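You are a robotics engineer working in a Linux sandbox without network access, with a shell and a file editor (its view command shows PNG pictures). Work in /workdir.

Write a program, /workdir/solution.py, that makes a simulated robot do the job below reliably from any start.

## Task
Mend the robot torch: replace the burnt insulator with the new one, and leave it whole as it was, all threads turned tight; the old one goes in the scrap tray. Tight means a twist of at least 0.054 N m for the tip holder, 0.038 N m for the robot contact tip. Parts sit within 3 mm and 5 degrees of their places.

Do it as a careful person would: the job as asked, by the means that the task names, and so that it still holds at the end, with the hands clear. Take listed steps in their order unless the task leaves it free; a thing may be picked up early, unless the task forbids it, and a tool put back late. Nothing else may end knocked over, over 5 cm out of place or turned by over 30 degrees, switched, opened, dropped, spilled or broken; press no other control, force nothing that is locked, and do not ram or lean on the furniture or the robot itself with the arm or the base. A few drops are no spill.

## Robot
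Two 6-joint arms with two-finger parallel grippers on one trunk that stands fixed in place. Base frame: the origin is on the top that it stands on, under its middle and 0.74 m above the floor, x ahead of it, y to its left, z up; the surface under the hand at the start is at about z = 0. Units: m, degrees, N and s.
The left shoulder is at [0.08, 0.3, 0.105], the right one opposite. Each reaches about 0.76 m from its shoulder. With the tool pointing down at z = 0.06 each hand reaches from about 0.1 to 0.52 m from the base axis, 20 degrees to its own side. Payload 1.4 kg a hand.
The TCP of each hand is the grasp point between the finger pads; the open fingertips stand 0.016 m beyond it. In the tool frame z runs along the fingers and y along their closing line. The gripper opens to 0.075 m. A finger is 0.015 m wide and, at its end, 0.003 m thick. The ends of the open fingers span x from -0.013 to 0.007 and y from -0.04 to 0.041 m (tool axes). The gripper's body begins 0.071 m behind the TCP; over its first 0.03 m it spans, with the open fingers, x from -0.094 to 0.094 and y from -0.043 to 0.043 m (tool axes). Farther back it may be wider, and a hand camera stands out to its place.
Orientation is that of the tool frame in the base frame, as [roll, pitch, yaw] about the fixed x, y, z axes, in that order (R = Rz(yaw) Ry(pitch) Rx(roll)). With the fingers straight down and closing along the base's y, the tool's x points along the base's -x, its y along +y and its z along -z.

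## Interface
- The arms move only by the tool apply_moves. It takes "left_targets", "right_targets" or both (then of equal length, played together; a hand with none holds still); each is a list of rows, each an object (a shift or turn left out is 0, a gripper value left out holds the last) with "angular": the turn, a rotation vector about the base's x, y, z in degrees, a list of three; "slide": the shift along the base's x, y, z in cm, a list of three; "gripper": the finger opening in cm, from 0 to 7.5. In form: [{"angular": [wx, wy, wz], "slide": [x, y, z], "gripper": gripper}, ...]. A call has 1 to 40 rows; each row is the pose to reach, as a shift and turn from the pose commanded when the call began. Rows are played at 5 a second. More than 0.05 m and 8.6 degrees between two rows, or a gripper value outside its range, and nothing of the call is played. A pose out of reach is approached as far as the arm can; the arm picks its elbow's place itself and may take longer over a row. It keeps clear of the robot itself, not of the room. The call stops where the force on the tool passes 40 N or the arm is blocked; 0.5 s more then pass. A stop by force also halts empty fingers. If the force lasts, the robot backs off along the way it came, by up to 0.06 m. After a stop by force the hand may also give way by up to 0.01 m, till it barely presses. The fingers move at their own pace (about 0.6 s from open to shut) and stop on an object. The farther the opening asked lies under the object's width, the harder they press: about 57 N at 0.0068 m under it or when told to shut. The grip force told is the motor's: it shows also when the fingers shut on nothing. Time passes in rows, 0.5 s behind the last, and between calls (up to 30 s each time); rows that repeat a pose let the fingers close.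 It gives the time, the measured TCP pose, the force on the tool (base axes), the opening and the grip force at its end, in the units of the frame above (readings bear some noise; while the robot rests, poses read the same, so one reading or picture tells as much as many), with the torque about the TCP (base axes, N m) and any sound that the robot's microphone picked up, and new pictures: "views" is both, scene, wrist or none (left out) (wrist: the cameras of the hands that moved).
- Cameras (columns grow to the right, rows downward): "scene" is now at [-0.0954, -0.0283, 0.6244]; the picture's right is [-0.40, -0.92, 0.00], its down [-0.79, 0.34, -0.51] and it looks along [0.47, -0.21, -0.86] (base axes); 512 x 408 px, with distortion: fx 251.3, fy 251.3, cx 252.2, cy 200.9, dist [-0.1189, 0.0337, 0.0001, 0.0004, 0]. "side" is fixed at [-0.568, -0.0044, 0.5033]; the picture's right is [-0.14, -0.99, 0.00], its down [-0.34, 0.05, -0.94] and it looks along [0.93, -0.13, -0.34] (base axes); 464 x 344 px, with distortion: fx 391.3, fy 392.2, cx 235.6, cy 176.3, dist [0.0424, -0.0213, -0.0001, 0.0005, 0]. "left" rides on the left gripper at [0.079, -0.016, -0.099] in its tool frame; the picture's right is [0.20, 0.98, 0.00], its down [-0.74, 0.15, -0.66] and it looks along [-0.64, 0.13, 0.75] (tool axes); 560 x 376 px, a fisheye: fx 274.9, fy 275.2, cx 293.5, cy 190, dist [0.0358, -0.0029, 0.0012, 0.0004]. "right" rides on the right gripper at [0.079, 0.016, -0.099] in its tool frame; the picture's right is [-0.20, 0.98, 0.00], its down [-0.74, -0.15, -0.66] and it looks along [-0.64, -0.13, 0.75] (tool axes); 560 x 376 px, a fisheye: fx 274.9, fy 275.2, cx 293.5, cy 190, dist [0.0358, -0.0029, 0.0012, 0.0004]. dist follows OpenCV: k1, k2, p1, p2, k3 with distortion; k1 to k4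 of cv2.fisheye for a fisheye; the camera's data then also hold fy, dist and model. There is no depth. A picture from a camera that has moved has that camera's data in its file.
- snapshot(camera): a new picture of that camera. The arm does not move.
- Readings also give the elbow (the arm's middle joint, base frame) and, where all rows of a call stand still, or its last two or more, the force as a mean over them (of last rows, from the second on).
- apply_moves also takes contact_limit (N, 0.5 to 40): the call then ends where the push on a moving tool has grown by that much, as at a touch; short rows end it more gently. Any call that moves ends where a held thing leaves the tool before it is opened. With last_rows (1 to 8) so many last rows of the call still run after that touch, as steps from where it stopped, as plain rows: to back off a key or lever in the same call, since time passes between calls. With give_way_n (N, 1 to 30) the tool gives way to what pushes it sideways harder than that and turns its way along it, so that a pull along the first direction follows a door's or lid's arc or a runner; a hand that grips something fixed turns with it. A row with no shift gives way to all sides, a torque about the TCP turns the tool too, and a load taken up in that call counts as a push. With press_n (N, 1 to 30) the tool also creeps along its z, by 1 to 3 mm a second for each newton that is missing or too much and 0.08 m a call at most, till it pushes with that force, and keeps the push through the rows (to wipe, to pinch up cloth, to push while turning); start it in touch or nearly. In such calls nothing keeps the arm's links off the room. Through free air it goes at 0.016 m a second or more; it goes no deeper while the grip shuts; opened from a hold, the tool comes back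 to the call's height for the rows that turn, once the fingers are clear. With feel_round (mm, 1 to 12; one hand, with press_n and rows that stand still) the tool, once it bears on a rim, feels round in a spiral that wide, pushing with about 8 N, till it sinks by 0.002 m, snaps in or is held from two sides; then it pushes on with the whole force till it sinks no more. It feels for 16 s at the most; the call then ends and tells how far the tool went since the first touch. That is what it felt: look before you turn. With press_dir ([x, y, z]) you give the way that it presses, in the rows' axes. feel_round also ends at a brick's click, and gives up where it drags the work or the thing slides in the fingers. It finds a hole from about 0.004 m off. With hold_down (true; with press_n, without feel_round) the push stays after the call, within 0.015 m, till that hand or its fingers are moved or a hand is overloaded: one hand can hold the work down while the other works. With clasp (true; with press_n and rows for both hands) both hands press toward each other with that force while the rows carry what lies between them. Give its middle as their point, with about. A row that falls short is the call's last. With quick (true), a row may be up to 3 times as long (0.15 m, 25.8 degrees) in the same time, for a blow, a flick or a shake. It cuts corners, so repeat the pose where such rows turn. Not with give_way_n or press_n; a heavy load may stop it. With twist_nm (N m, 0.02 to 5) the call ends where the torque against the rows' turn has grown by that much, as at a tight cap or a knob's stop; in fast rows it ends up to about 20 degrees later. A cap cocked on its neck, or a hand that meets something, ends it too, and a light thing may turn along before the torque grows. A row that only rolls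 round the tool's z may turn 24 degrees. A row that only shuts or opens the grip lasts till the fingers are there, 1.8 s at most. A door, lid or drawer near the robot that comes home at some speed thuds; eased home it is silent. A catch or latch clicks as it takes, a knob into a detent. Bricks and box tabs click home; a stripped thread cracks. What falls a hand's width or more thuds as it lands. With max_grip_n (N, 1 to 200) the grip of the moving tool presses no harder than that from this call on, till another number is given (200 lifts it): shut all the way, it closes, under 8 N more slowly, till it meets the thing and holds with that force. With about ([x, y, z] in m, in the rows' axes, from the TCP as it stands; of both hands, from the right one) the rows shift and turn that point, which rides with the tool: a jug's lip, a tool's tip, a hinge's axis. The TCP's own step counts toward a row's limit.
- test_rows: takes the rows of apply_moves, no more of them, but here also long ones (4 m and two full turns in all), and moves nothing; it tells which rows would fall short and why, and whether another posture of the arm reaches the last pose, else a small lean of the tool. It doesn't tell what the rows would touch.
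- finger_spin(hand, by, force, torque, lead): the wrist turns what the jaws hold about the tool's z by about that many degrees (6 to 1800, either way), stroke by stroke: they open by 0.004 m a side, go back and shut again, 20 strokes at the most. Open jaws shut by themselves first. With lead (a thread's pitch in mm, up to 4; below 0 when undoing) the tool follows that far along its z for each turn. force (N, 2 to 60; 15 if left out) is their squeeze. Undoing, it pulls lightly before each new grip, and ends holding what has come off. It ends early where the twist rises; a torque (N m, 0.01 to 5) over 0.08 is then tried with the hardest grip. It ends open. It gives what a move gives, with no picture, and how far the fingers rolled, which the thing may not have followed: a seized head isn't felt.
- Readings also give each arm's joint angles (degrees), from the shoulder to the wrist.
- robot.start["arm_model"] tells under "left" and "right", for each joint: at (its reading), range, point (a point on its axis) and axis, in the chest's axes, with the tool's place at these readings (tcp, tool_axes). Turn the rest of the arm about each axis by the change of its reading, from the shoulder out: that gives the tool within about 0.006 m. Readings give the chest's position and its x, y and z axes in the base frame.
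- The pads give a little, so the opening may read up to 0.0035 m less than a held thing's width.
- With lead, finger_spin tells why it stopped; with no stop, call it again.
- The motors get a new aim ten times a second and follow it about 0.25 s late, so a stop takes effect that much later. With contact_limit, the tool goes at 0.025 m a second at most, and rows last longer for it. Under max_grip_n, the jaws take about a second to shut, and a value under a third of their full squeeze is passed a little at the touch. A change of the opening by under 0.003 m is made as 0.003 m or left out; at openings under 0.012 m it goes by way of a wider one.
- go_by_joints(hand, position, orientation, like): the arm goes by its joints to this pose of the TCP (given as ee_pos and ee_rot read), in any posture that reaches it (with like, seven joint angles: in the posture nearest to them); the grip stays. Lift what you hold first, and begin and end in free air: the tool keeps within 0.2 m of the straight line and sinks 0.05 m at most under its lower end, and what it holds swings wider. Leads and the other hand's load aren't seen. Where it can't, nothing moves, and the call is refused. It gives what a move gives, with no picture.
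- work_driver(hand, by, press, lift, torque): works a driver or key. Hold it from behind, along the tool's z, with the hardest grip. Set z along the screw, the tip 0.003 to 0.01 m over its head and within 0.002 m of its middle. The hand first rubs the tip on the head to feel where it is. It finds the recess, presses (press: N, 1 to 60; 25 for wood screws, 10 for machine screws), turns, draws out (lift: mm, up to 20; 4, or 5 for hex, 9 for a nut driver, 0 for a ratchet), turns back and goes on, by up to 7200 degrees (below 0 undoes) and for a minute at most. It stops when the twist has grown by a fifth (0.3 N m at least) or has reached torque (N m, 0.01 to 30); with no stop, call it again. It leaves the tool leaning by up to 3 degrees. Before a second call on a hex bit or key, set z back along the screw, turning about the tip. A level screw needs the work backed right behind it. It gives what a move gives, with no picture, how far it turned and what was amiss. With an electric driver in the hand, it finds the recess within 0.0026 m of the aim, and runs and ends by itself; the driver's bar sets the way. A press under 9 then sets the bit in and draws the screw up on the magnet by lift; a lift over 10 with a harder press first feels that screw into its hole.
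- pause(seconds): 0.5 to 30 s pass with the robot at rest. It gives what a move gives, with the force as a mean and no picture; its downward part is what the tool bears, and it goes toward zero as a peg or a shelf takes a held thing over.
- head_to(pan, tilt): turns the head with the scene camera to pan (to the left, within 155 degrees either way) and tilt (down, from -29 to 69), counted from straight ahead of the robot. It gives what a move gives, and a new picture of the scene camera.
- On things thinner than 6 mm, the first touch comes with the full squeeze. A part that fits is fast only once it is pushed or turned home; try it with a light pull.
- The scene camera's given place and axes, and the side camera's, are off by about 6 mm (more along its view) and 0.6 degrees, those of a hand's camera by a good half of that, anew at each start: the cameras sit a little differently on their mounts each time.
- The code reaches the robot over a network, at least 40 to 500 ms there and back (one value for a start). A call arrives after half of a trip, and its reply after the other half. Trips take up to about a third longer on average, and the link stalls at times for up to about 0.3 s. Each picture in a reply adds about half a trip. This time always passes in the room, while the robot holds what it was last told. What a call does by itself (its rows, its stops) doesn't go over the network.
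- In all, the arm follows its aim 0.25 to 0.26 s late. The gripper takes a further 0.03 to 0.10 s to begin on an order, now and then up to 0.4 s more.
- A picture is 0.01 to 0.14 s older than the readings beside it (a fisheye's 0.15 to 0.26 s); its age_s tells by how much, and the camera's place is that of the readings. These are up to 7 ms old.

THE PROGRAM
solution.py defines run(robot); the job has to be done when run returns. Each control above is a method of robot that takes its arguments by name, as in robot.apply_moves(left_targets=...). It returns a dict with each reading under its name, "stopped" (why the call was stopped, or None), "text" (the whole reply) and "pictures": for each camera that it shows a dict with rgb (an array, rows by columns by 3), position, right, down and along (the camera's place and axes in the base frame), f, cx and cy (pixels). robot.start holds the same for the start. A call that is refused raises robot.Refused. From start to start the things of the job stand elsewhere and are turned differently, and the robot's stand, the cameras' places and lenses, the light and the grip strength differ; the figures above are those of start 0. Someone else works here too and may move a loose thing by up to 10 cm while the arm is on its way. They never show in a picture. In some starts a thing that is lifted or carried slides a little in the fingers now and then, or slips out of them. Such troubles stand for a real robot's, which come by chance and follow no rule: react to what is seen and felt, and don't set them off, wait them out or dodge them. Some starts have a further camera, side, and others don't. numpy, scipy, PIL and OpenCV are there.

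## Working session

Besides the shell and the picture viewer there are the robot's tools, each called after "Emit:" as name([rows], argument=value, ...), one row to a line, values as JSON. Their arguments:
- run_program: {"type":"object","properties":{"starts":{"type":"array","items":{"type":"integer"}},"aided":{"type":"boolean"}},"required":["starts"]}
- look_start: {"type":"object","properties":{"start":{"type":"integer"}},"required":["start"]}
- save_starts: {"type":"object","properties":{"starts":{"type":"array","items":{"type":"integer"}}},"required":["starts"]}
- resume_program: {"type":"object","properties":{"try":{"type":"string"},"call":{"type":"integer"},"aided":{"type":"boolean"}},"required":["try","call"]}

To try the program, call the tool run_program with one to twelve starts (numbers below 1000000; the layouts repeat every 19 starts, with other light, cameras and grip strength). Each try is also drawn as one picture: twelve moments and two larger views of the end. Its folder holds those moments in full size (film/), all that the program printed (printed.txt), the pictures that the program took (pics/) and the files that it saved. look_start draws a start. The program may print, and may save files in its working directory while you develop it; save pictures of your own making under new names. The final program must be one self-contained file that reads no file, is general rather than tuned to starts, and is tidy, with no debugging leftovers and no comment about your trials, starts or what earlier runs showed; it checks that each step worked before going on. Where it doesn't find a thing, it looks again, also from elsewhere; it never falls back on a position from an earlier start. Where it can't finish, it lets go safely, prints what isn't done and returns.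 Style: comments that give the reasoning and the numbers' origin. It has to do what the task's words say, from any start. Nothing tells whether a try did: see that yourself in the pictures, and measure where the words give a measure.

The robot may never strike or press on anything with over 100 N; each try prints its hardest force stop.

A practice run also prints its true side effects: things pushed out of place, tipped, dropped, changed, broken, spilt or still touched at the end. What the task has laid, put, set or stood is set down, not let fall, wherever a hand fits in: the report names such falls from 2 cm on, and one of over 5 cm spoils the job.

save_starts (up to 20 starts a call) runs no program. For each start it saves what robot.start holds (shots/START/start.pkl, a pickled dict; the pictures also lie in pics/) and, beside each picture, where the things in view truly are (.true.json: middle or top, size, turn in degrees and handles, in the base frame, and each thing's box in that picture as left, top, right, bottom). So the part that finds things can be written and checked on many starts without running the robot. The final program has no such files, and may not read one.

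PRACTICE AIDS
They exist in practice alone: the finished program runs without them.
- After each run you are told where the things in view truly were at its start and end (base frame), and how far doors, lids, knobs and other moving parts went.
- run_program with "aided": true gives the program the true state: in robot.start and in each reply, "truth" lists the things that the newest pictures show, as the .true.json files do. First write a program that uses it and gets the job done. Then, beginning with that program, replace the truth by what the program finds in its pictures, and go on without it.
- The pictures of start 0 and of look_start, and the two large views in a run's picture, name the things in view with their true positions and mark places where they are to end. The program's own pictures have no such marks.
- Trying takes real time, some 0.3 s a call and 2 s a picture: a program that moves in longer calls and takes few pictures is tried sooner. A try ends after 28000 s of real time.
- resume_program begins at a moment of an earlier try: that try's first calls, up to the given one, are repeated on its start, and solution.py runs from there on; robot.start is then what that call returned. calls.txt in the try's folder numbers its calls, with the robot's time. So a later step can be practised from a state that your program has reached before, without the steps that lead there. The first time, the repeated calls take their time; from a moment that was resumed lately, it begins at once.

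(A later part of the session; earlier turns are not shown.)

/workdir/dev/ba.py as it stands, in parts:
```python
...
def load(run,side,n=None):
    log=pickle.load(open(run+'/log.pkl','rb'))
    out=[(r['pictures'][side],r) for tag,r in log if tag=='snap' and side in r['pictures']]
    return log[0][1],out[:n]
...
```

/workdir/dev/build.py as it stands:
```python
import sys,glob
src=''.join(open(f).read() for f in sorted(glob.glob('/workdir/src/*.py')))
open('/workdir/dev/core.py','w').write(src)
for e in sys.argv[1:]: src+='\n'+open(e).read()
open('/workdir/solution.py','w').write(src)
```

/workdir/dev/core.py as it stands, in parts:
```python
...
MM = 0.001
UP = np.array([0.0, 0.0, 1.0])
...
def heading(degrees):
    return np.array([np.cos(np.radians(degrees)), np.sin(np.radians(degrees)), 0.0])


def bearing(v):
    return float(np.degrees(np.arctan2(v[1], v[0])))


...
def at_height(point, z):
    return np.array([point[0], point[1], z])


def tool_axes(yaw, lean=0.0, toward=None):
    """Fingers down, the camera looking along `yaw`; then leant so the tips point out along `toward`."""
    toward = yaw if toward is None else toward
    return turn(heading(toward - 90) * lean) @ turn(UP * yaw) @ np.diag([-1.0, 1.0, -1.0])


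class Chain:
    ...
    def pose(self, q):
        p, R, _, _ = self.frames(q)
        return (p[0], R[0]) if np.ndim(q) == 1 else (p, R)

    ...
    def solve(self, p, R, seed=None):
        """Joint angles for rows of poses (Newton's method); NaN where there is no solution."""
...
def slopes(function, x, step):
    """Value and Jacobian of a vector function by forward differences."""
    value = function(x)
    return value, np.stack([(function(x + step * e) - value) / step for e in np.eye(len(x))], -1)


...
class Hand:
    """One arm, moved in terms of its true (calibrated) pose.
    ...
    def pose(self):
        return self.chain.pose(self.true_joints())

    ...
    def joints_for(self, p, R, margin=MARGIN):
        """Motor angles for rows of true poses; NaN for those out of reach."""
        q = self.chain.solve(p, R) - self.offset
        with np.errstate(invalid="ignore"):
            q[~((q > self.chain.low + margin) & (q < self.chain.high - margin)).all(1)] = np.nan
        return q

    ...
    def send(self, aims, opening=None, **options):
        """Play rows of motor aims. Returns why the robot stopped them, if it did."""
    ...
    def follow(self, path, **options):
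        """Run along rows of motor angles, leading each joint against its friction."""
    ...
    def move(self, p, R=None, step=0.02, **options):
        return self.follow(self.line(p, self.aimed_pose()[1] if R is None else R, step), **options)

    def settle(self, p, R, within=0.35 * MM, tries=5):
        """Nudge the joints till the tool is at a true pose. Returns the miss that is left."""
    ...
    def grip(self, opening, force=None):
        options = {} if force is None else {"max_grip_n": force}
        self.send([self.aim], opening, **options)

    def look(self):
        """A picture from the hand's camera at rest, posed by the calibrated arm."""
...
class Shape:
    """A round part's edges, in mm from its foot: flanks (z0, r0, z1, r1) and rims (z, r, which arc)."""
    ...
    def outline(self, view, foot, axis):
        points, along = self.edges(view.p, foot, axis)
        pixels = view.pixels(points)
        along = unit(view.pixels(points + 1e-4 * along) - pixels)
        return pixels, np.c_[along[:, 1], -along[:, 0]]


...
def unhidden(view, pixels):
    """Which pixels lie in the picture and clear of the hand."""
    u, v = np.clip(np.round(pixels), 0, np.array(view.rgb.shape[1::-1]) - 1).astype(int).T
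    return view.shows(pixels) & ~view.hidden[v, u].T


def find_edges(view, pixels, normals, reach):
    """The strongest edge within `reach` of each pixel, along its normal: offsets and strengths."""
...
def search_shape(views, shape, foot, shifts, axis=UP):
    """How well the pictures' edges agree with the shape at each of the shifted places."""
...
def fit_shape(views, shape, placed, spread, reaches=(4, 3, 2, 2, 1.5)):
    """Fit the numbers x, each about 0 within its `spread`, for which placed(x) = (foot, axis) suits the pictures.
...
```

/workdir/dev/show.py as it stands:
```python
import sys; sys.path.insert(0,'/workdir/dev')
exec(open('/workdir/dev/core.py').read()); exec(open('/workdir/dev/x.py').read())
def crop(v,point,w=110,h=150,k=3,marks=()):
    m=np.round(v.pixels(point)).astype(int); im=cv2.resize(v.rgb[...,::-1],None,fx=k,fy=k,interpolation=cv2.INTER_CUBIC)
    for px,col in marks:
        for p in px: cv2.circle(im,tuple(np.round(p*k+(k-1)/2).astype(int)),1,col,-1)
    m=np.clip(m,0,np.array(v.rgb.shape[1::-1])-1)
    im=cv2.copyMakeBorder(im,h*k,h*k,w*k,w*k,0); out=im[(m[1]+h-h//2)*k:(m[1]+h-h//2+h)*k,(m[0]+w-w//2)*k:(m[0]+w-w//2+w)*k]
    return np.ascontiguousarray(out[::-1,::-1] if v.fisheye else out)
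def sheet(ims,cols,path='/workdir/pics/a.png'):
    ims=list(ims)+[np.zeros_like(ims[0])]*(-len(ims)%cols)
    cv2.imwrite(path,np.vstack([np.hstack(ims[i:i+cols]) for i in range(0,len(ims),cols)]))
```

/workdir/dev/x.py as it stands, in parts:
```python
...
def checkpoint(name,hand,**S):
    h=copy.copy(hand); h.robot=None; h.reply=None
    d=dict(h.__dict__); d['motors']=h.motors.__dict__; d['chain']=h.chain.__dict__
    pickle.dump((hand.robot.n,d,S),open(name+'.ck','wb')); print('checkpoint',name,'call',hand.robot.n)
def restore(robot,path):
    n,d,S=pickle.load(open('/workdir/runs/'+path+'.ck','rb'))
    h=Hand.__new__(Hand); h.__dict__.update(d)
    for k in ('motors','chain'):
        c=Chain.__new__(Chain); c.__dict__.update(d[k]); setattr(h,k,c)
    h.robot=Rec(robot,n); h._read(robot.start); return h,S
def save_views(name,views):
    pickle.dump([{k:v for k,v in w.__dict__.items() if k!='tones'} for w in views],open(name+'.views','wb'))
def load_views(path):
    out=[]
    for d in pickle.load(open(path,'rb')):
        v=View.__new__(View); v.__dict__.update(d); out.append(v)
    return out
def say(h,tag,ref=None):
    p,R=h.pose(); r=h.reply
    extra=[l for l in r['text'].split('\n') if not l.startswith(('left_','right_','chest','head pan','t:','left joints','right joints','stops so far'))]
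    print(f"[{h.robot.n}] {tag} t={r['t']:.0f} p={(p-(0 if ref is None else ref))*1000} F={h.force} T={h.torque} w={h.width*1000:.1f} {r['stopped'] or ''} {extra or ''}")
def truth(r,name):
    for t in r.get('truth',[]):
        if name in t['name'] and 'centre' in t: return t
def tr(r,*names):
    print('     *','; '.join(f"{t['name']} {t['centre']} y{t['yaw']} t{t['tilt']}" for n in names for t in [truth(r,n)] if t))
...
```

View /workdir/pics/a.png

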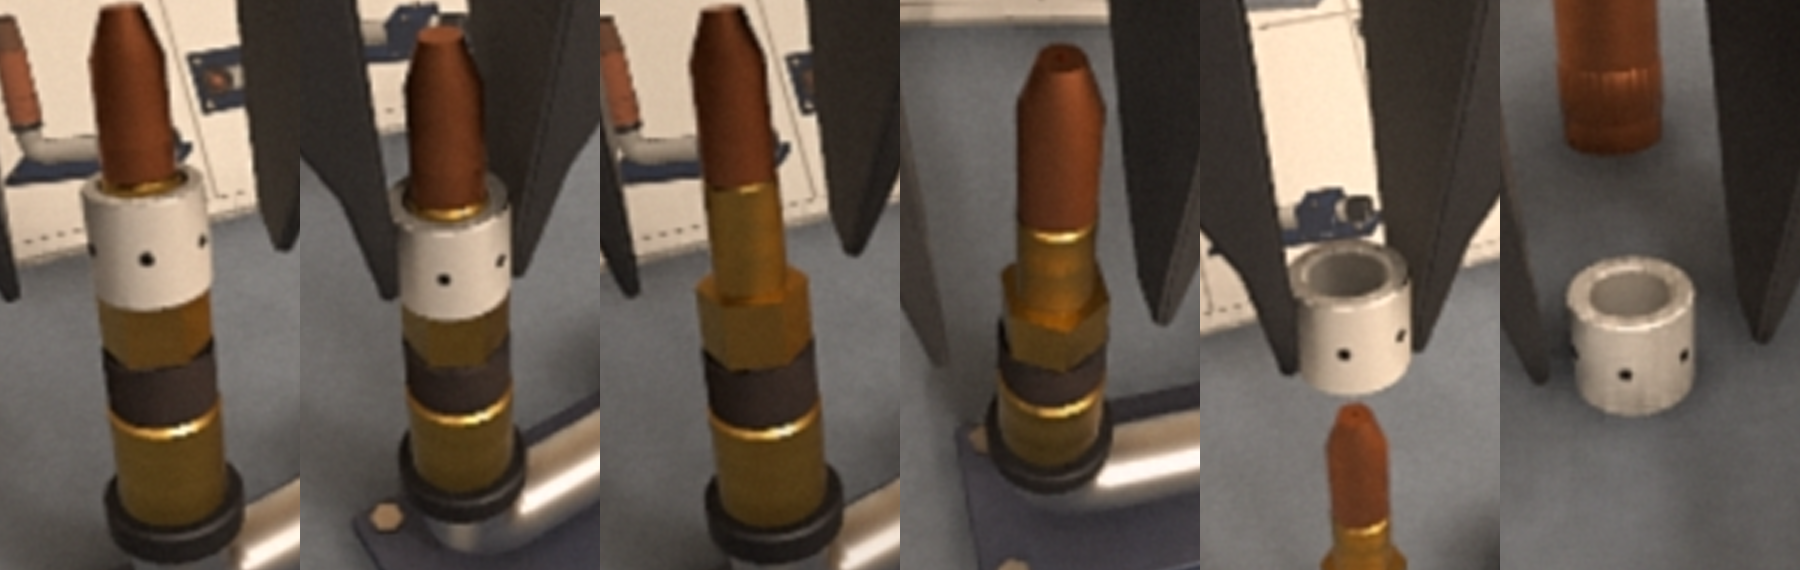

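```bash
cd /workdir; head -3 runs/011_start0/calls.txt; tail -2 runs/011_start0/calls.txt
cat > dev/e8.py <<'E'
def arc(h,c,z0,z1,y0,y1,step=7.5):
    f=np.linspace(0,1,int(abs(y1-y0)/step)+2)[1:]
    q=h.joints_for(np.array([c+(z0+k*(z1-z0))*UP for k in f]),np.array([tool_axes(y0+k*(y1-y0)) for k in f]))
    assert np.isfinite(q).all()
    return q
def run(robot):
    t0=time.time()
    h,S=restore(robot,'011_start0/holder'); c,az=S['c'],S['az']; V=[]; z=0.101
    h.grip(0.030); h.follow(arc(h,c,z,z,45,-75)); say(h,'back',c)
    h.grip(0,25); say(h,'grip',c)
    y=-75
    for d in (3,3,3,3,3,15,30):
        h.follow(arc(h,c,z,z,y,y+d)); y+=d; say(h,'yaw %.1f of %d'%(bearing(-h.pose()[1][:,0]),y),c)
    h.follow(arc(h,c,z,z+0.0005,y,105)); say(h,'end',c); V.append(h.look()); tr(h.reply,'holder','contact'); z+=0.0005
    for k in range(8):
        h.grip(0.027); h.follow(arc(h,c,z,z,105,-75)); h.grip(0,25); say(h,'grip',c)
        h.follow(arc(h,c,z,z+0.0005,-75,105)); z+=0.0005; say(h,'turned',c)
        if k%2: V.append(h.look()); tr(h.reply,'holder','contact')
    save_views('v',V); checkpoint('s9',h,c=c,az=az,z=z); print(time.time()-t0)
E
python3 dev/build.py dev/x.py dev/e8.py
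```

```text
1 1.8 s apply_moves
2 3.8 s apply_moves
3 4.6 s apply_moves
91 146.3 s apply_moves
92 147.1 s apply_moves
```

Emit:
resume_program(try="runs/011_start0", call=92, aided=true)

```text
start 0: the program ran to its end; ended at 288 s after 48 calls; force stops 0; side effects: rt holder is still touched; picture: runs/012_start0/film.png
truly, at the start (base frame, m): new insulator middle [0.179, -0.199, 0.006], turned -111.0 degrees; robot contact tip middle [0.299, -0.182, 0.123], turned -45.0 degrees; long gas nozzle middle [0.299, -0.182, 0.095], turned -45.0 degrees; scrap top [0.372, -0.351, 0.004], turned -22.0 degrees; scrap tray middle [0.372, -0.351, 0.013], turned -22.0 degrees; magnifying glass middle [0.204, 0.43, 0.009], turned -20.0 degrees; parts block middle [0.179, 0.026, 0.009], turned -72.0 degrees; leaflet middle [0.558, -0.009, 0.133], turned -56.0 degrees
truly, at the end (base frame, m): new insulator middle [0.179, -0.199, 0.006], turned -111.0 degrees; gas diffuser middle [0.19, -0.134, 0.009], turned -23.0 degrees; tip holder middle [0.299, -0.182, 0.097], turned 135.0 degrees; robot contact tip middle [0.299, -0.182, 0.127], turned 135.0 degrees; long gas nozzle middle [0.26, -0.062, 0.047], turned -22.0 degrees; burnt insulator middle [0.299, -0.182, 0.076], turned -45.0 degrees; scrap top [0.372, -0.351, 0.004], turned -22.0 degrees; magnifying glass middle [0.204, 0.43, 0.009], turned -20.0 degrees; scrap tray middle [0.372, -0.351, 0.013], turned -22.0 degrees; parts block middle [0.179, 0.026, 0.009], turned -72.0 degrees; leaflet middle [0.558, -0.009, 0.133], turned -56.0 degrees
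 of -63 t=159 p=[ -0.1   -0.67 100.55] F=[0.  0.3 0.4] T=[-0.07  0.04 -0.04] w=15.8  
[100] yaw -61.0 of -60 t=160 p=[  0.03  -1.23 100.52] F=[-1.2  0.2  0. ] T=[-0.07  0.1  -0.08] w=15.8  
[101] yaw -45.5 of -45 t=162 p=[  0.17  -1.12 100.58] F=[-1.2 -0.8 -0.1] T=[-0.02 -0.04 -0.01] w=15.8  
[102] yaw -15.6 of -15 t=164 p=[  0.35  -1.01 100.83] F=[-1.2 -0.3 -0.2] T=[-0.06  0.05 -0.01] w=15.8  
[103] end t=168 p=[ -0.15   0.14 101.1 ] F=[0.8 1.  0. ] T=[0.   0.01 0.01] w=15.8  
     * tip holder [0.299, -0.182, 0.094] y135.0 t0; robot contact tip [0.299, -0.182, 0.124] y135.0 t0
[107] grip t=178 p=[ -0.25  -0.65 100.28] F=[-0.1 -1.1  0.2] T=[ 0.06 -0.03 -0.02] w=15.8  
[108] turned t=184 p=[ -0.27   0.48 100.69] F=[-0.5  0.4  0.4] T=[ 0.   -0.03  0.03] w=15.8  
[111] grip t=192 p=[ -0.48   0.05 100.95] F=[-1.4 -0.3 -0.7] T=[ 0.02 -0.04  0.01] w=15.8  
[112] turned t=198 p=[ -0.44  -1.02 101.28] F=[-1.8 -0.3 -0.6] T=[ 0.   -0.02 -0.04] w=15.8  
     * tip holder [0.299, -0.182, 0.095] y134.0 t0; robot contact tip [0.299, -0.182, 0.125] y134.0 t0
[116] grip t=207 p=[ -0.47  -0.25 101.54] F=[-0.7 -0.3 -0.6] T=[0.   0.02 0.  ] w=15.8  
[117] turned t=213 p=[ -0.    -0.49 102.17] F=[ 0.4 -0.8 -0.1] T=[ 0.16 -0.1  -0.02] w=15.8  
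[120] grip t=222 p=[ -0.12  -0.54 102.52] F=[0.8 0.9 0.6] T=[-0.03  0.02 -0.02] w=15.8  
[121] turned t=228 p=[  0.1   -1.12 102.73] F=[-0.3  1.  -0.4] T=[-0.02 -0.06 -0.06] w=15.8  
     * tip holder [0.299, -0.182, 0.097] y135.0 t0; robot contact tip [0.299, -0.182, 0.126] y135.0 t0
[125] grip t=237 p=[ -0.08  -0.72 102.8 ] F=[1.  0.  0.5] T=[0.   0.01 0.  ] w=15.8  
[126] turned t=243 p=[ -0.32   0.06 103.31] F=[ 0.7  0.9 -0.3] T=[ 0.   -0.02 -0.08] w=15.8  
[129] grip t=251 p=[ -0.1   -0.51 102.96] F=[0.7 0.  0.9] T=[0.03 0.05 0.  ] w=15.8  
[130] turned t=257 p=[  0.3   -0.45 102.69] F=[0.  0.1 0.7] T=[ 0.03 -0.04  0.04] w=15.8  
     * tip holder [0.299, -0.182, 0.097] y135.0 t0; robot contact tip [0.299, -0.182, 0.127] y135.0 t0
[134] grip t=266 p=[  0.2   -1.28 104.16] F=[0.8 1.3 0.6] T=[-0.06  0.02  0.01] w=15.8  
[135] turned t=272 p=[ -0.09   0.87 103.96] F=[ 0.6  0.2 -0.7] T=[0.02 0.01 0.01] w=15.8  
[138] grip t=281 p=[ -0.27  -0.58 103.7 ] F=[ 0.4 -0.4  0.2] T=[-0.03  0.03  0.04] w=15.8  
[139] turned t=287 p=[ -0.48  -0.43 103.79] F=[ 0.9  0.4 -0.4] T=[ 0.    0.04 -0.01] w=15.8  
     * tip holder [0.299, -0.182, 0.097] y135.0 t0; robot contact tip [0.299, -0.182, 0.127] y135.0 t0
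checkpoint s9 call 140
386.8076515197754
```

```bash
cd /workdir
cat > dev/e9.py <<'E'
def arc(h,c,z0,z1,y0,y1,step=7.5):
    f=np.linspace(0,1,int(abs(y1-y0)/step)+2)[1:]
    q=h.joints_for(np.array([c+(z0+k*(z1-z0))*UP for k in f]),np.array([tool_axes(y0+k*(y1-y0)) for k in f]))
    assert np.isfinite(q).all()
    return q
def run(robot):
    t0=time.time()
    h,S=restore(robot,'012_start0/s9'); c,az=S['c'],S['az']; V=[]; z=S['z']
    h.follow(arc(h,c,z,z+0.002,105,45)); R=tool_axes(45)
    h.move(c+0.125*UP,R,step=0.004); say(h,'lifted',c); V.append(h.look()); tr(h.reply,'holder','burnt')
    h.move(c+0.135*UP-0.03*heading(45),R); V.append(h.look())
    b=np.array([0.179,0.026,0]); R=tool_axes(bearing(b-h.chain.foot))
    h.move(b+0.09*UP,R); V.append(h.look()); h.move(b+0.06*UP+0.01*heading(70),R); V.append(h.look())
    save_views('v',V); checkpoint('block',h,c=c,az=az); print(time.time()-t0)
E
python3 dev/build.py dev/x.py dev/e9.py
```

```text
(no output)
```

Emit:
resume_program(try="runs/012_start0", call=140, aided=true)

```text
start 0: the program ran to its end; ended at 302 s after 9 calls; force stops 0; side effects: rt holder is still touched; picture: runs/013_start0/film.png
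truly, at the start (base frame, m): new insulator middle [0.179, -0.199, 0.006], turned -111.0 degrees; robot contact tip middle [0.299, -0.182, 0.123], turned -45.0 degrees; long gas nozzle middle [0.299, -0.182, 0.095], turned -45.0 degrees; scrap top [0.372, -0.351, 0.004], turned -22.0 degrees; scrap tray middle [0.372, -0.351, 0.013], turned -22.0 degrees; magnifying glass middle [0.204, 0.43, 0.009], turned -20.0 degrees; parts block middle [0.179, 0.026, 0.009], turned -72.0 degrees; leaflet middle [0.558, -0.009, 0.133], turned -56.0 degrees
truly, at the end (base frame, m): new insulator middle [0.179, -0.199, 0.006], turned -111.0 degrees; gas diffuser middle [0.19, -0.134, 0.009], turned -23.0 degrees; tip holder middle [0.182, 0.034, 0.053], turned 101.0 degrees; robot contact tip middle [0.182, 0.034, 0.083], turned 101.0 degrees; long gas nozzle middle [0.26, -0.062, 0.047], turned -22.0 degrees; burnt insulator middle [0.299, -0.182, 0.076], turned -45.0 degrees; scrap top [0.372, -0.351, 0.004], turned -22.0 degrees; parts block middle [0.179, 0.026, 0.009], turned -72.0 degrees; magnifying glass middle [0.204, 0.43, 0.009], turned -20.0 degrees; leaflet middle [0.558, -0.009, 0.133], turned -56.0 degrees; scrap tray middle [0.372, -0.351, 0.013], turned -22.0 degrees
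[142] lifted t=293 p=[ -0.03   0.8  123.88] F=[-1.  -0.8 -0.9] T=[0.02 0.01 0.  ] w=15.8  
     * tip holder [0.299, -0.181, 0.118] y75.0 t0; burnt insulator [0.299, -0.182, 0.076] y-45.0 t0
checkpoint block call 149
39.266462087631226
```

```bash
cd /workdir; cat > dev/t12.py <<'E'
exec(open('/workdir/dev/show.py').read())
B=load_views('runs/013_start0/v.views')
ims=[crop(B[0],B[0].tool_p-0.012*UP,130,230),crop(B[1],B[1].tool_p-0.012*UP,130,230)]+[crop(v,v.tool_p-0.03*UP,230,230) for v in B[2:3]]
cv2.imwrite('pics/a.png',np.hstack(ims))
E
python3 dev/t12.py
```

```text
(no output)
```

View /workdir/pics/a.png

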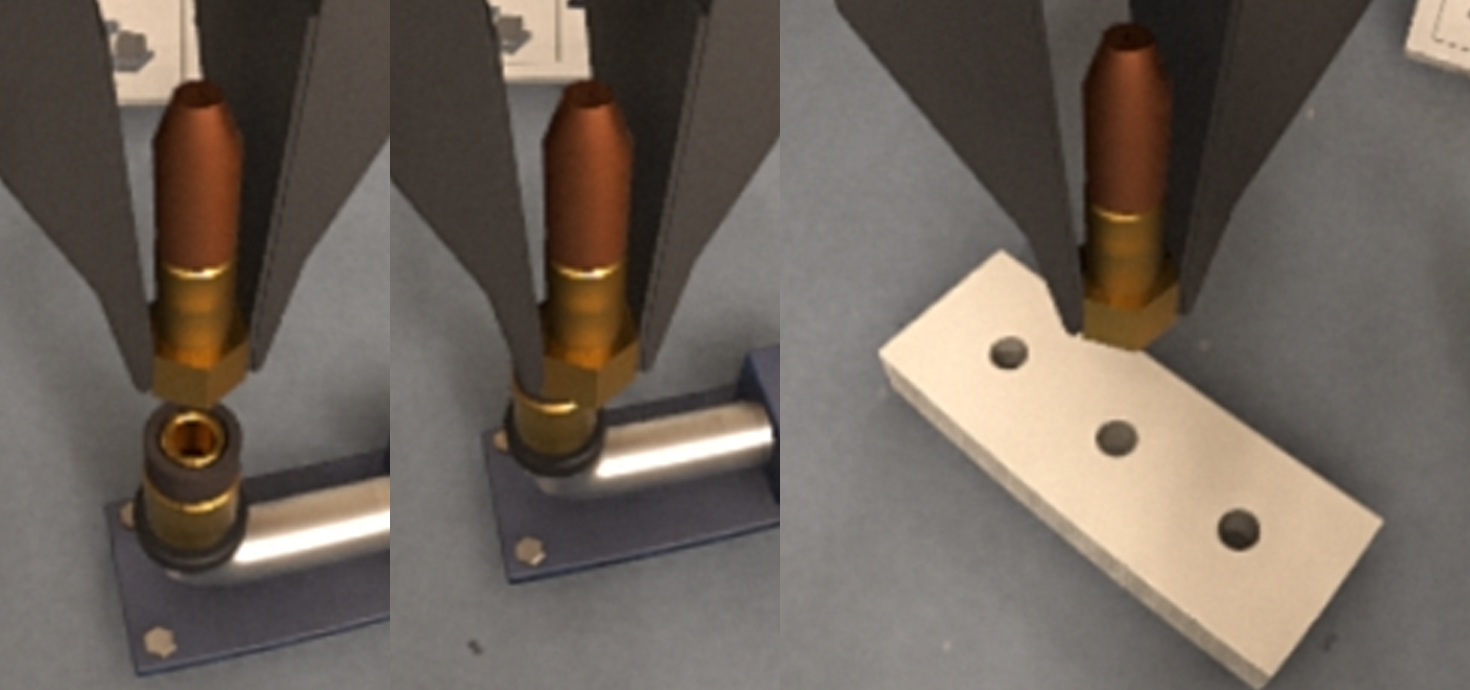

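```bash
cd /workdir; cat > dev/t13.py <<'E'
exec(open('/workdir/dev/show.py').read())
c=np.array([0.299,-0.182,0])
A=load_views('runs/010_start0/stack.views'); B=load_views('runs/011_start0/v.views'); C=load_views('runs/013_start0/v.views')
def profile(vs,foot,zs,r0,reach=4):
    res=[]
    for z in zs:
        r=r0(z); s=Shape([(z-.5,r,z+.5,r)]); s2=Shape([(z-.5,r+1,z+.5,r+1)]); d=[]
        for v in vs:
            px,n=s.outline(v,foot,UP); k=((s2.outline(v,foot,UP)[0]-px)*n).sum(1)
            sh,st=find_edges(v,px,n,reach); ok=unhidden(v,px)&(st>0.03); d+=list((sh/k)[ok])
        res.append(r+np.mean(d) if d else 0)
    print(' '.join('%d:%.1f'%a for a in zip(zs,res)))
profile([A[4],B[4]],c,np.arange(40,95,3),lambda z:13 if z<48 else 10.3)
profile([B[4]],c,np.arange(98,141,3),lambda z:6 if z<133 else 4.5)
def circ(v,p,z,r,arc='all',free=(1,1,0)):
    def f(x):
        return Shape([],[(z,r+x[3],arc)]).outline(v,p+x[:3]*MM*free,UP)
    x=np.zeros(4)
    for reach in (3,2,1.5,1.5):
        px,n=f(x); sh,st=find_edges(v,px,n,reach); J=slopes(lambda y:(f(y)[0]*n).sum(1),x,1e-3)[1]; w=(st>0.02)/(1+(sh/.7)**2)
        x+=np.linalg.solve(J.T@(J*w[:,None])+1e-3*np.eye(4),J.T@(w*sh))
    print('z',z,'r0',r,'->',x+[0,0,0,r],w.mean().round(2)); return f(x)[0]
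m=[circ(C[0],c,81.5,r) for r in (4.3,6.3)]+[circ(C[0],c,82,10)]
b=np.array([0.179,0.026,0]); S=Shape([],[(18,4.3,'all')]); g=np.arange(-12,12.1,.5)*MM; shifts=np.array([(a,b,0) for a in g for b in g]); m2=[]
for k in (-1,0,1):
    p=b+k*0.035*heading(-72); p=p+shifts[search_shape([C[2]],S,p,shifts).argmax()]; print(p*1000); m2.append(circ(C[2],p,18,4.3))
d=np.array([0.19,-0.134,0]); S=Shape([(0,10,18,10)],[(18,10,'far'),(18,6.7,'all'),(0,10,'near')]); d=d+shifts[search_shape(B[2:4],S,d,shifts).argmax()]
m3=[circ(B[2],d,18,r) for r in (6.8,)]
sheet([crop(C[0],c+0.08*UP,70,70,7,[(x,(0,255,0)) for x in m]),crop(C[2],b+0.018*UP,70,70,7,[(x,(0,255,0)) for x in m2]),crop(B[2],d+0.018*UP,70,70,7,[(x,(0,255,0)) for x in m3])],3)
E
python3 dev/t13.py
```

```text
40:13.3 43:13.5 46:13.5 49:10.7 52:11.9 55:11.6 58:10.2 61:10.2 64:10.2 67:10.3 70:9.9 73:9.9 76:9.8 79:9.8 82:9.8 85:9.6 88:9.5 91:9.5 94:9.5
98:6.2 101:6.1 104:6.2 107:6.1 110:6.2 113:6.1 116:6.3 119:6.4 122:5.9 125:5.8 128:5.8 131:5.8 134:5.6 137:4.6 140:3.5
z 81.5 r0 4.3 -> [-0.16 -1.18  0.    4.98] 0.71
z 81.5 r0 6.3 -> [-1.   -0.3   0.    6.11] 0.96
z 82 r0 10 -> [-0.76 -0.11  0.    9.85] 0.59
[166.68  58.29   0.  ]
z 18 r0 4.3 -> [0.95 1.5  0.   4.7 ] 0.99
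[177.5  25.5   0. ]
z 18 r0 4.3 -> [0.84 0.79 0.   4.69] 0.98
[188.32  -7.79   0.  ]
z 18 r0 4.3 -> [0.88 0.73 0.   4.7 ] 0.98
z 18 r0 6.8 -> [-0.89  0.09  0.    6.48] 0.86
```

View /workdir/pics/a.png

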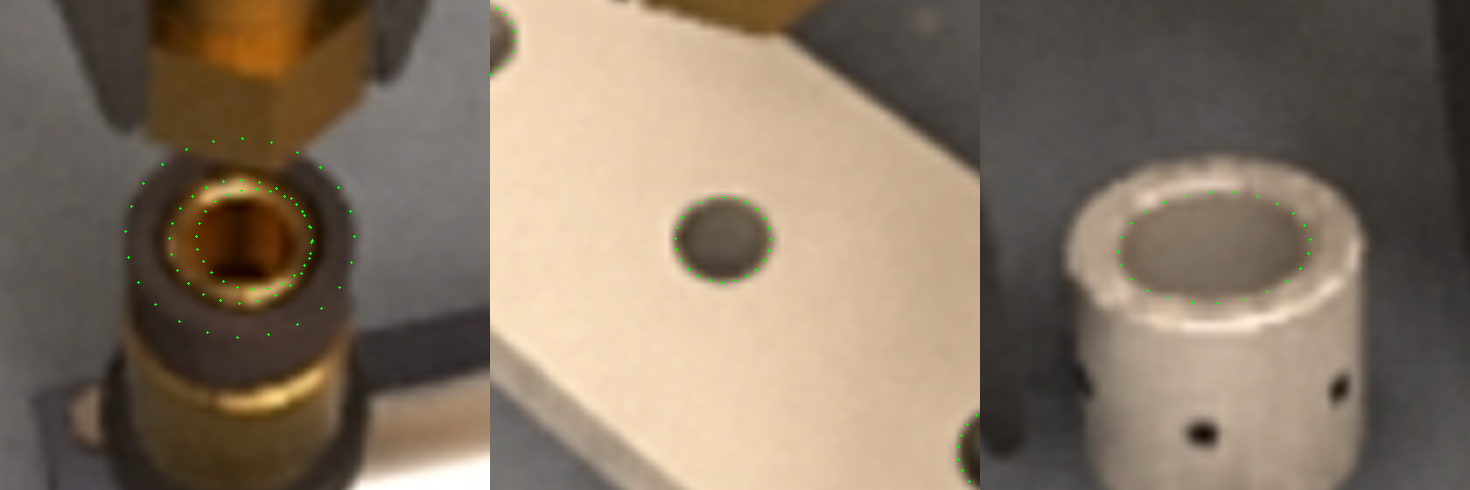

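```bash
cd /workdir
cat >> dev/x.py <<'E'
LOG=[]
_send=Hand.send
def _logged(self,aims,opening=None,**o):
    q0=self.q.copy(); a0=self.aim.copy(); r=_send(self,aims,opening,**o)
    LOG.append(dict(n=self.robot.n,t=self.reply['t'],q0=q0,a0=a0,aims=np.array(aims),q=self.q.copy(),F=self.force,T=self.torque,w=self.width,o=o,opening=opening,stop=r)); return r
Hand.send=_logged
def dump(): pickle.dump(LOG,open('send.pkl','wb'))
def arc(h,c,z0,z1,y0,y1,step=7.5):
    f=np.linspace(0,1,int(abs(y1-y0)/step)+2)[1:]
    q=h.joints_for(np.array([c+(z0+k*(z1-z0))*UP for k in f]),np.array([tool_axes(y0+k*(y1-y0)) for k in f]))
    assert np.isfinite(q).all()
    return q
def grasp(h,p,R,top,opening,force):
    h.move(at_height(p,top),R); h.grip(opening); h.move(p,R,step=0.01); h.settle(p,R); h.grip(0,force)
def yaw_of(h): return bearing(-h.pose()[1][:,0])
def locate(views,S,p,r=12):
    g=np.arange(-r,r+.1,.5)*MM; shifts=np.array([(a,b,0) for a in g for b in g])
    f=p+shifts[search_shape(views,S,p,shifts).argmax()]
    x,e,share=fit_shape(views,S,lambda x:(f+x*MM,UP),[5,5,0.5]); print('  located',(f+x*MM-p)*1000,e,'%.2f'%share); return f+x*MM
E
cat > dev/e10.py <<'E'
def run(robot):
    try: go(robot)
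    finally: dump()
def go(robot):
    t0=time.time()
    h,S=restore(robot,'013_start0/block'); c,az=S['c'],S['az']; V=[]
    d=np.array([0.19,-0.134,0]); a=bearing(d-h.chain.foot); R=tool_axes(a)
    h.move(at_height(h.pose()[0],0.085)); h.move(d+0.085*UP-0.02*heading(a),R); V.append(h.look())
    d=at_height(locate(V[-1:],Shape([(0,10,18,10)],[(18,10,'far'),(18,6.5,'all'),(0,10,'near')]),d),0)
    h.move(d+0.06*UP,R); h.move(d+0.047*UP,R,step=0.005); print(h.settle(d+0.047*UP,R)); h.move(d+0.034*UP,R,step=0.003); say(h,'in diffuser',d)
    h.grip(0.032); h.move(d+0.10*UP,R,step=0.01); V.append(h.look()); tr(h.reply,'holder','diffuser')
    R=tool_axes(az); h.move(d+0.13*UP); grasp(h,c+0.088*UP,R,0.125,0.034,10); say(h,'burnt',c); V.append(h.look())
    h.move(c+0.11*UP,R,step=0.004); say(h,'lifted',c); V.append(h.look())
    t=np.array([0.372,-0.351,0]); R=tool_axes(bearing(t-h.chain.foot)); h.move(t+0.11*UP,R); h.move(t+0.03*UP,R); h.move(t+0.021*UP,R,step=0.003); say(h,'tray',t)
    h.grip(0.034); h.move(t+0.11*UP,R); V.append(h.look()); tr(h.reply,'burnt')
    n=np.array([0.179,-0.199,0]); a=bearing(n-h.chain.foot)-40; R=tool_axes(a)
    h.move(n+0.11*UP,R); h.move(n+0.05*UP,R); V.append(h.look())
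    n=at_height(locate(V[-1:],Shape([(0,10,12,10)],[(12,10,'far'),(12,6.5,'all'),(0,10,'near')]),n),0)
    grasp(h,n+0.018*UP,R,0.05,0.034,10); say(h,'new',n); V.append(h.look()); h.move(n+0.12*UP,R); R=tool_axes(az)
    h.move(c+0.12*UP,R); h.move(c+0.102*UP,R,step=0.005); print(h.settle(c+0.102*UP,R)); V.append(h.look()); tr(h.reply,'new')
    h.move(c+0.096*UP,R,step=0.002); say(h,'mouth',c); h.move(c+0.086*UP,R,step=0.003); say(h,'seat',c)
    h.grip(0.034); h.move(c+0.125*UP,R,step=0.01); V.append(h.look()); tr(h.reply,'new')
    a=bearing(d-h.chain.foot); R=tool_axes(a); grasp(h,d+0.037*UP,R,0.125,0.032,25); say(h,'holder',d); V.append(h.look())
    h.move(d+0.125*UP,R,step=0.01); h.move(c+0.125*UP,tool_axes(105)); R=tool_axes(105)
    h.move(c+0.112*UP,R,step=0.005); print(h.settle(c+0.112*UP,R)); V.append(h.look()); tr(h.reply,'holder')
    h.move(c+0.107*UP,R,step=0.002); say(h,'mouth',c); h.move(c+0.102*UP,R,step=0.002); say(h,'seat',c); V.append(h.look()); tr(h.reply,'holder')
    save_views('v',V); checkpoint('seat',h,c=c,az=az); z=0.103
    for k in range(9):
        stop=h.follow(arc(h,c,z,z-0.000625,105,-75),twist_nm=0.05); z-=0.000625; say(h,'turned to %.1f'%yaw_of(h),c); h.look(); tr(h.reply,'holder')
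        if stop or yaw_of(h)>-70: break
        h.grip(0.027); h.follow(arc(h,c,z,z,-75,105)); h.grip(0,25)
    checkpoint('snug',h,c=c,az=az,z=z); print(time.time()-t0)
E
python3 dev/build.py dev/x.py dev/e10.py
```

```text
(no output)
```

Emit:
resume_program(try="runs/013_start0", call=149, aided=true)

```text
start 0: the program ran to its end; ended at 520 s after 107 calls; force stops 0; side effects: rt insulator is still touched; rt holder is still touched; picture: runs/014_start0/film.png
truly, at the start (base frame, m): new insulator middle [0.179, -0.199, 0.006], turned -111.0 degrees; robot contact tip middle [0.299, -0.182, 0.123], turned -45.0 degrees; long gas nozzle middle [0.299, -0.182, 0.095], turned -45.0 degrees; scrap top [0.372, -0.351, 0.004], turned -22.0 degrees; scrap tray middle [0.372, -0.351, 0.013], turned -22.0 degrees; magnifying glass middle [0.204, 0.43, 0.009], turned -20.0 degrees; parts block middle [0.179, 0.026, 0.009], turned -72.0 degrees; leaflet middle [0.558, -0.009, 0.133], turned -56.0 degrees
truly, at the end (base frame, m): new insulator middle [0.299, -0.181, 0.076], turned -88.0 degrees; gas diffuser middle [0.191, -0.134, 0.009], turned -25.0 degrees; tip holder middle [0.299, -0.182, 0.094], turned 157.0 degrees; robot contact tip middle [0.299, -0.182, 0.123], turned 157.0 degrees; long gas nozzle middle [0.261, -0.062, 0.047], turned -21.0 degrees; burnt insulator middle [0.372, -0.349, 0.01], turned -81.0 degrees; scrap top [0.372, -0.351, 0.004], turned -22.0 degrees; magnifying glass middle [0.204, 0.43, 0.009], turned -20.0 degrees; scrap tray middle [0.372, -0.351, 0.013], turned -22.0 degrees; parts block middle [0.179, 0.026, 0.009], turned -72.0 degrees; leaflet middle [0.558, -0.009, 0.133], turned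 -56.0 degrees
  5.2] T=[ 0.36 -0.34  0.  ] w=15.8  
     * tip holder [0.192, -0.131, 0.029] y83.0 t0; gas diffuser [0.19, -0.133, 0.009] y-25.0 t0
[173] burnt t=338 p=[-0.35 -0.82 87.38] F=[-0.9 -0.7  0.6] T=[ 0.   -0.04  0.  ] w=18.9  
[175] lifted t=340 p=[  0.22   0.05 107.88] F=[-1.2  1.4 -1.3] T=[-0.03  0.03 -0.08] w=18.9  
[179] tray t=348 p=[-0.4  -0.14 22.52] F=[-0.6 -0.1 -0.6] T=[-0.02 -0.01  0.02] w=18.9  
     * burnt insulator [0.372, -0.349, 0.01] y-81.0 t0
  located [ 0.14 -0.43 -0.14] [0.33 0.15 0.48] 0.88
[192] new t=367 p=[ 0.17  0.52 17.91] F=[ 0.7 -0.3 -0.5] T=[-0.01  0.01  0.  ] w=19.3  
0.001431561414032041
     * new insulator [0.298, -0.182, 0.09] y-87.0 t1
[203] mouth t=383 p=[-1.11 -0.9  98.11] F=[-0.3  0.4  2.3] T=[ 0.04 -0.02  0.  ] w=19.3  
[204] seat t=385 p=[ 0.2  -0.7  90.05] F=[0.8 0.8 2.2] T=[-0.05  0.08  0.01] w=19.3  
     * new insulator [0.299, -0.182, 0.076] y-84.0 t0
[216] holder t=402 p=[ 3.61  1.99 40.5 ] F=[-1.5 -1.5  2.8] T=[ 0.22 -0.21  0.  ] w=15.7  
0.0014440526514432348
     * tip holder [0.299, -0.181, 0.099] y135.0 t2
[227] mouth t=418 p=[ -0.06  -0.33 108.44] F=[0.2 1.5 1.1] T=[-0.04  0.01  0.  ] w=15.7  
[228] seat t=420 p=[ -0.06  -0.1  108.26] F=[-0.4  0.5  4.3] T=[-0.05  0.08 -0.02] w=15.7  
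     * tip holder [0.299, -0.182, 0.097] y135.0 t0
checkpoint seat call 229
[230] turned to -74.4 t=429 p=[ -0.42  -0.18 107.51] F=[ 0.2 -2.2  3.4] T=[-0.01 -0.06  0.07] w=15.7  
     * tip holder [0.299, -0.182, 0.097] y-44.0 t0
[235] turned to -74.6 t=446 p=[ -0.65   0.7  100.46] F=[-0.4  0.2 -0.9] T=[ 0.01 -0.05  0.05] w=15.8  
     * tip holder [0.299, -0.182, 0.096] y136.0 t0
[240] turned to -74.5 t=466 p=[ -0.47   0.56 100.28] F=[0.5 0.3 0.3] T=[-0.02 -0.09  0.  ] w=15.8  
     * tip holder [0.299, -0.182, 0.095] y-44.0 t0
[245] turned to -74.7 t=484 p=[-0.47  0.2  99.85] F=[ 0.6 -0.7  0.3] T=[0.03 0.02 0.05] w=15.8  
     * tip holder [0.299, -0.182, 0.095] y136.0 t0
[250] turned to -74.7 t=503 p=[ 0.01 -0.56 98.93] F=[2.1 0.8 1.7] T=[-0.06  0.05 -0.01] w=15.8  
     * tip holder [0.299, -0.182, 0.094] y-44.0 t0
[255] turned to -53.2 t=520 p=[-0.29 -0.46 98.26] F=[0.3 0.3 1.2] T=[ 0.03  0.09 -0.1 ] w=15.8 stopped in row 23 (right hand): the torque grew by the amount asked; the commanded pose is now the measured one ['stopped in row 23 (right hand): the torque grew by the amount asked; the commanded pose is now the measured one']
     * tip holder [0.299, -0.182, 0.094] y157.0 t0
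checkpoint snug call 256
574.6792240142822
```

```bash
cd /workdir; cut -c1-220 runs/014_start0/printed.txt
```

```text
  located [-1.51  0.35 -0.08] [0.3  0.28 0.49] 0.65
0.0004346237328904315
[160] in diffuser t=319 p=[ 4.97  5.75 39.97] F=[-1.1  0.   5.2] T=[ 0.36 -0.34  0.  ] w=15.8  
     * tip holder [0.192, -0.131, 0.029] y83.0 t0; gas diffuser [0.19, -0.133, 0.009] y-25.0 t0
[173] burnt t=338 p=[-0.35 -0.82 87.38] F=[-0.9 -0.7  0.6] T=[ 0.   -0.04  0.  ] w=18.9  
[175] lifted t=340 p=[  0.22   0.05 107.88] F=[-1.2  1.4 -1.3] T=[-0.03  0.03 -0.08] w=18.9  
[179] tray t=348 p=[-0.4  -0.14 22.52] F=[-0.6 -0.1 -0.6] T=[-0.02 -0.01  0.02] w=18.9  
     * burnt insulator [0.372, -0.349, 0.01] y-81.0 t0
  located [ 0.14 -0.43 -0.14] [0.33 0.15 0.48] 0.88
[192] new t=367 p=[ 0.17  0.52 17.91] F=[ 0.7 -0.3 -0.5] T=[-0.01  0.01  0.  ] w=19.3  
0.001431561414032041
     * new insulator [0.298, -0.182, 0.09] y-87.0 t1
[203] mouth t=383 p=[-1.11 -0.9  98.11] F=[-0.3  0.4  2.3] T=[ 0.04 -0.02  0.  ] w=19.3  
[204] seat t=385 p=[ 0.2  -0.7  90.05] F=[0.8 0.8 2.2] T=[-0.05  0.08  0.01] w=19.3  
     * new insulator [0.299, -0.182, 0.076] y-84.0 t0
[216] holder t=402 p=[ 3.61  1.99 40.5 ] F=[-1.5 -1.5  2.8] T=[ 0.22 -0.21  0.  ] w=15.7  
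0.0014440526514432348
     * tip holder [0.299, -0.181, 0.099] y135.0 t2
[227] mouth t=418 p=[ -0.06  -0.33 108.44] F=[0.2 1.5 1.1] T=[-0.04  0.01  0.  ] w=15.7  
[228] seat t=420 p=[ -0.06  -0.1  108.26] F=[-0.4  0.5  4.3] T=[-0.05  0.08 -0.02] w=15.7  
     * tip holder [0.299, -0.182, 0.097] y135.0 t0
checkpoint seat call 229
[230] turned to -74.4 t=429 p=[ -0.42  -0.18 107.51] F=[ 0.2 -2.2  3.4] T=[-0.01 -0.06  0.07] w=15.7  
     * tip holder [0.299, -0.182, 0.097] y-44.0 t0
[235] turned to -74.6 t=446 p=[ -0.65   0.7  100.46] F=[-0.4  0.2 -0.9] T=[ 0.01 -0.05  0.05] w=15.8  
     * tip holder [0.299, -0.182, 0.096] y136.0 t0
[240] turned to -74.5 t=466 p=[ -0.47   0.56 100.28] F=[0.5 0.3 0.3] T=[-0.02 -0.09  0.  ] w=15.8  
     * tip holder [0.299, -0.182, 0.095] y-44.0 t0
[245] turned to -74.7 t=484 p=[-0.47  0.2  99.85] F=[ 0.6 -0.7  0.3] T=[0.03 0.02 0.05] w=15.8  
     * tip holder [0.299, -0.182, 0.095] y136.0 t0
[250] turned to -74.7 t=503 p=[ 0.01 -0.56 98.93] F=[2.1 0.8 1.7] T=[-0.06  0.05 -0.01] w=15.8  
     * tip holder [0.299, -0.182, 0.094] y-44.0 t0
[255] turned to -53.2 t=520 p=[-0.29 -0.46 98.26] F=[0.3 0.3 1.2] T=[ 0.03  0.09 -0.1 ] w=15.8 stopped in row 23 (right hand): the torque grew by the amount asked; the commanded pose is now the measured one ['stopped in 
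     * tip holder [0.299, -0.182, 0.094] y157.0 t0
checkpoint snug call 256
574.6792240142822
```

```bash
cd /workdir; cat > dev/e11.py <<'E'
def run(robot):
    try: go(robot)
    finally: dump()
def go(robot):
    t0=time.time()
    h,S=restore(robot,'014_start0/snug'); c,az=S['c'],S['az']; z=0.101
    y0=yaw_of(h); h.grip(0.027); y=y0+120; h.follow(arc(h,c,z,z,y0,y)); h.settle(c+z*UP,tool_axes(y)); h.grip(0,40); say(h,'grip %.1f'%yaw_of(h),c)
    for k in range(40):
        d=2 if k<14 else 4
        q=arc(h,c,z,z,y,y-d); y-=d
        lead=np.sign(q[-1]-h.q)*h.FRICTION*[1,1,1,1,1,0]
        h.send([q[-1]+lead]*3)
        t=''
        if k%3==2:
            t=truth(h.robot.snapshot(camera='right'),'tip holder'); t=t and t['yaw']
        print('%d cmd %.1f yaw %.2f lag %.2f Tz %.2f w %.1f'%(h.robot.n,y,yaw_of(h),(h.aim-h.q)[5],h.torque[2],h.width*1000),t,'heard' in h.reply['text'] and h.reply['text'].split('heard')[1][:20] or '')
        if 'heard' in h.reply['text']: break
    print(time.time()-t0)
E
python3 dev/build.py dev/x.py dev/e11.py
python3 - <<'E'
import pickle,numpy as np
np.set_printoptions(precision=2,suppress=True,linewidth=170)
L=pickle.load(open('/workdir/runs/014_start0/send.pkl','rb'))
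for e in L:
    if 190<=e['n']<=204 or 219<=e['n']<=226:
        A=e['aims']; lead=A[-2] if len(A)>1 else A[-1]
        print(e['n'],len(A),'want',A[-1]-e['q0'],'lead',lead-A[-1],'miss',A[-1]-e['q'])
E
```

```text
190 3 want [ 0.08 -0.08  0.   -0.08 -0.07  0.  ] lead [ 0.38 -0.56  0.   -0.5  -0.53  0.  ] miss [ 0.07 -0.05  0.   -0.07  0.13  0.09]
191 3 want [ 0.07 -0.05  0.   -0.07  0.13  0.07] lead [ 0.45 -0.61  0.   -0.57  0.4   0.42] miss [-0.08  0.   -0.01  0.05 -0.05 -0.11]
192 1 want [-0.08  0.   -0.01  0.05 -0.05 -0.11] lead [0. 0. 0. 0. 0. 0.] miss [-0.17  0.01 -0.01  0.11 -0.07 -0.15]
193 1 want [-0.17  0.01 -0.01  0.11 -0.07 -0.15] lead [0. 0. 0. 0. 0. 0.] miss [-0.17  0.01 -0.01  0.11 -0.07 -0.15]
194 8 want [ -0.74  -4.76 -20.44  25.32  -0.06  -0.61] lead [-0.3  -0.48 -0.6   0.42 -0.18 -0.44] miss [ 0.17  0.23 -0.36 -0.04 -0.03  0.1 ]
195 9 want [ -6.01  26.1  -23.57  -2.62   0.06 -29.7 ] lead [-0.3   0.48 -0.6   0.42  0.19 -0.44] miss [ 0.02  0.37 -0.31  0.09 -0.13 -0.17]
196 6 want [ 0.06  0.58  3.54 -3.98 -0.13 -0.13] lead [ 0.12  0.48  0.6  -0.42 -0.41 -0.37] miss [-0.11  0.14 -0.27  0.1   0.2   0.23]
197 3 want [-0.23  0.14 -0.27  0.1   0.2   0.23] lead [-0.3   0.48 -0.6   0.42  0.46  0.44] miss [-0.09  0.09 -0.23  0.02 -0.14  0.01]
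198 3 want [-0.09  0.09 -0.23  0.   -0.14  0.  ] lead [-0.39  0.57 -0.83  0.   -0.32  0.  ] miss [ 0.11 -0.04  0.21  0.02 -0.12 -0.06]
199 3 want [ 0.35  0.    0.21  0.04 -0.12 -0.05] lead [ 0.28  0.    0.61  0.44 -0.44 -0.45] miss [ 0.24  0.04 -0.29  0.04 -0.02  0.25]
200 3 want [ 0.24  0.   -0.29  0.    0.    0.25] lead [ 0.52  0.   -0.32  0.    0.    0.2 ] miss [ 0.13 -0.07 -0.23 -0.02  0.09  0.1 ]
201 3 want [ 0.13 -0.07 -0.23  0.    0.07  0.1 ] lead [ 0.6  -0.53 -0.55  0.    0.46  0.3 ] miss [ 0.06 -0.06 -0.21 -0.   -0.03 -0.04]
202 1 want [ 0.06 -0.06 -0.21 -0.   -0.03 -0.04] lead [0. 0. 0. 0. 0. 0.] miss [ 0.07 -0.03 -0.24  0.01 -0.04 -0.04]
203 5 want [-0.04  0.1   0.98 -1.32 -0.04 -0.02] lead [-0.07  0.33  0.6  -0.42 -0.12 -0.06] miss [-0.04  0.06  0.35 -0.73 -0.02 -0.08]
204 7 want [-0.02  0.35  2.32 -2.98 -0.02 -0.05] lead [-0.03  0.48  0.6  -0.42 -0.08 -0.15] miss [ 0.1   0.07  0.83 -1.   -0.12 -0.04]
219 11 want [-17.41   5.47  -5.02   0.01   0.24 -68.02] lead [-0.3   0.48 -0.6   0.02  0.46 -0.44] miss [ 0.09 -0.31  0.14  0.14 -0.13  0.  ]
220 5 want [ 0.13 -0.22  3.   -2.81 -0.13  0.04] lead [ 0.26 -0.48  0.6  -0.42 -0.41  0.12] miss [ 0.12 -0.22 -0.19  0.08  0.19 -0.01]
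221 3 want [ 0.   -0.22 -0.19  0.08  0.19  0.  ] lead [ 0.   -0.48 -0.6   0.42  0.46  0.  ] miss [ 0.03 -0.23 -0.07 -0.02  0.13  0.02]
222 3 want [ 0.   -0.23 -0.07  0.    0.13  0.  ] lead [ 0.   -0.71 -0.67  0.    0.59  0.  ] miss [ 0.05 -0.08 -0.08  0.15  0.14  0.02]
223 3 want [ 0.32 -0.08 -0.08  0.13  0.14  0.  ] lead [ 0.3  -0.79 -0.75  0.4   0.73  0.  ] miss [ 0.29 -0.11  0.01  0.01  0.19 -0.01]
224 3 want [ 0.29 -0.11  0.    0.    0.19  0.  ] lead [ 0.59 -0.9   0.    0.    0.91  0.  ] miss [0.1  0.18 0.   0.07 0.19 0.14]
225 3 want [0.1  0.18 0.   0.08 0.19 0.16] lead [0.6  0.72 0.   0.41 0.92 0.44] miss [ 0.09 -0.31 -0.01 -0.15  0.17  0.16]
226 1 want [ 0.09 -0.31 -0.01 -0.15  0.17  0.16] lead [0. 0. 0. 0. 0. 0.] miss [ 0.1  -0.3  -0.01 -0.15  0.16  0.12]
```

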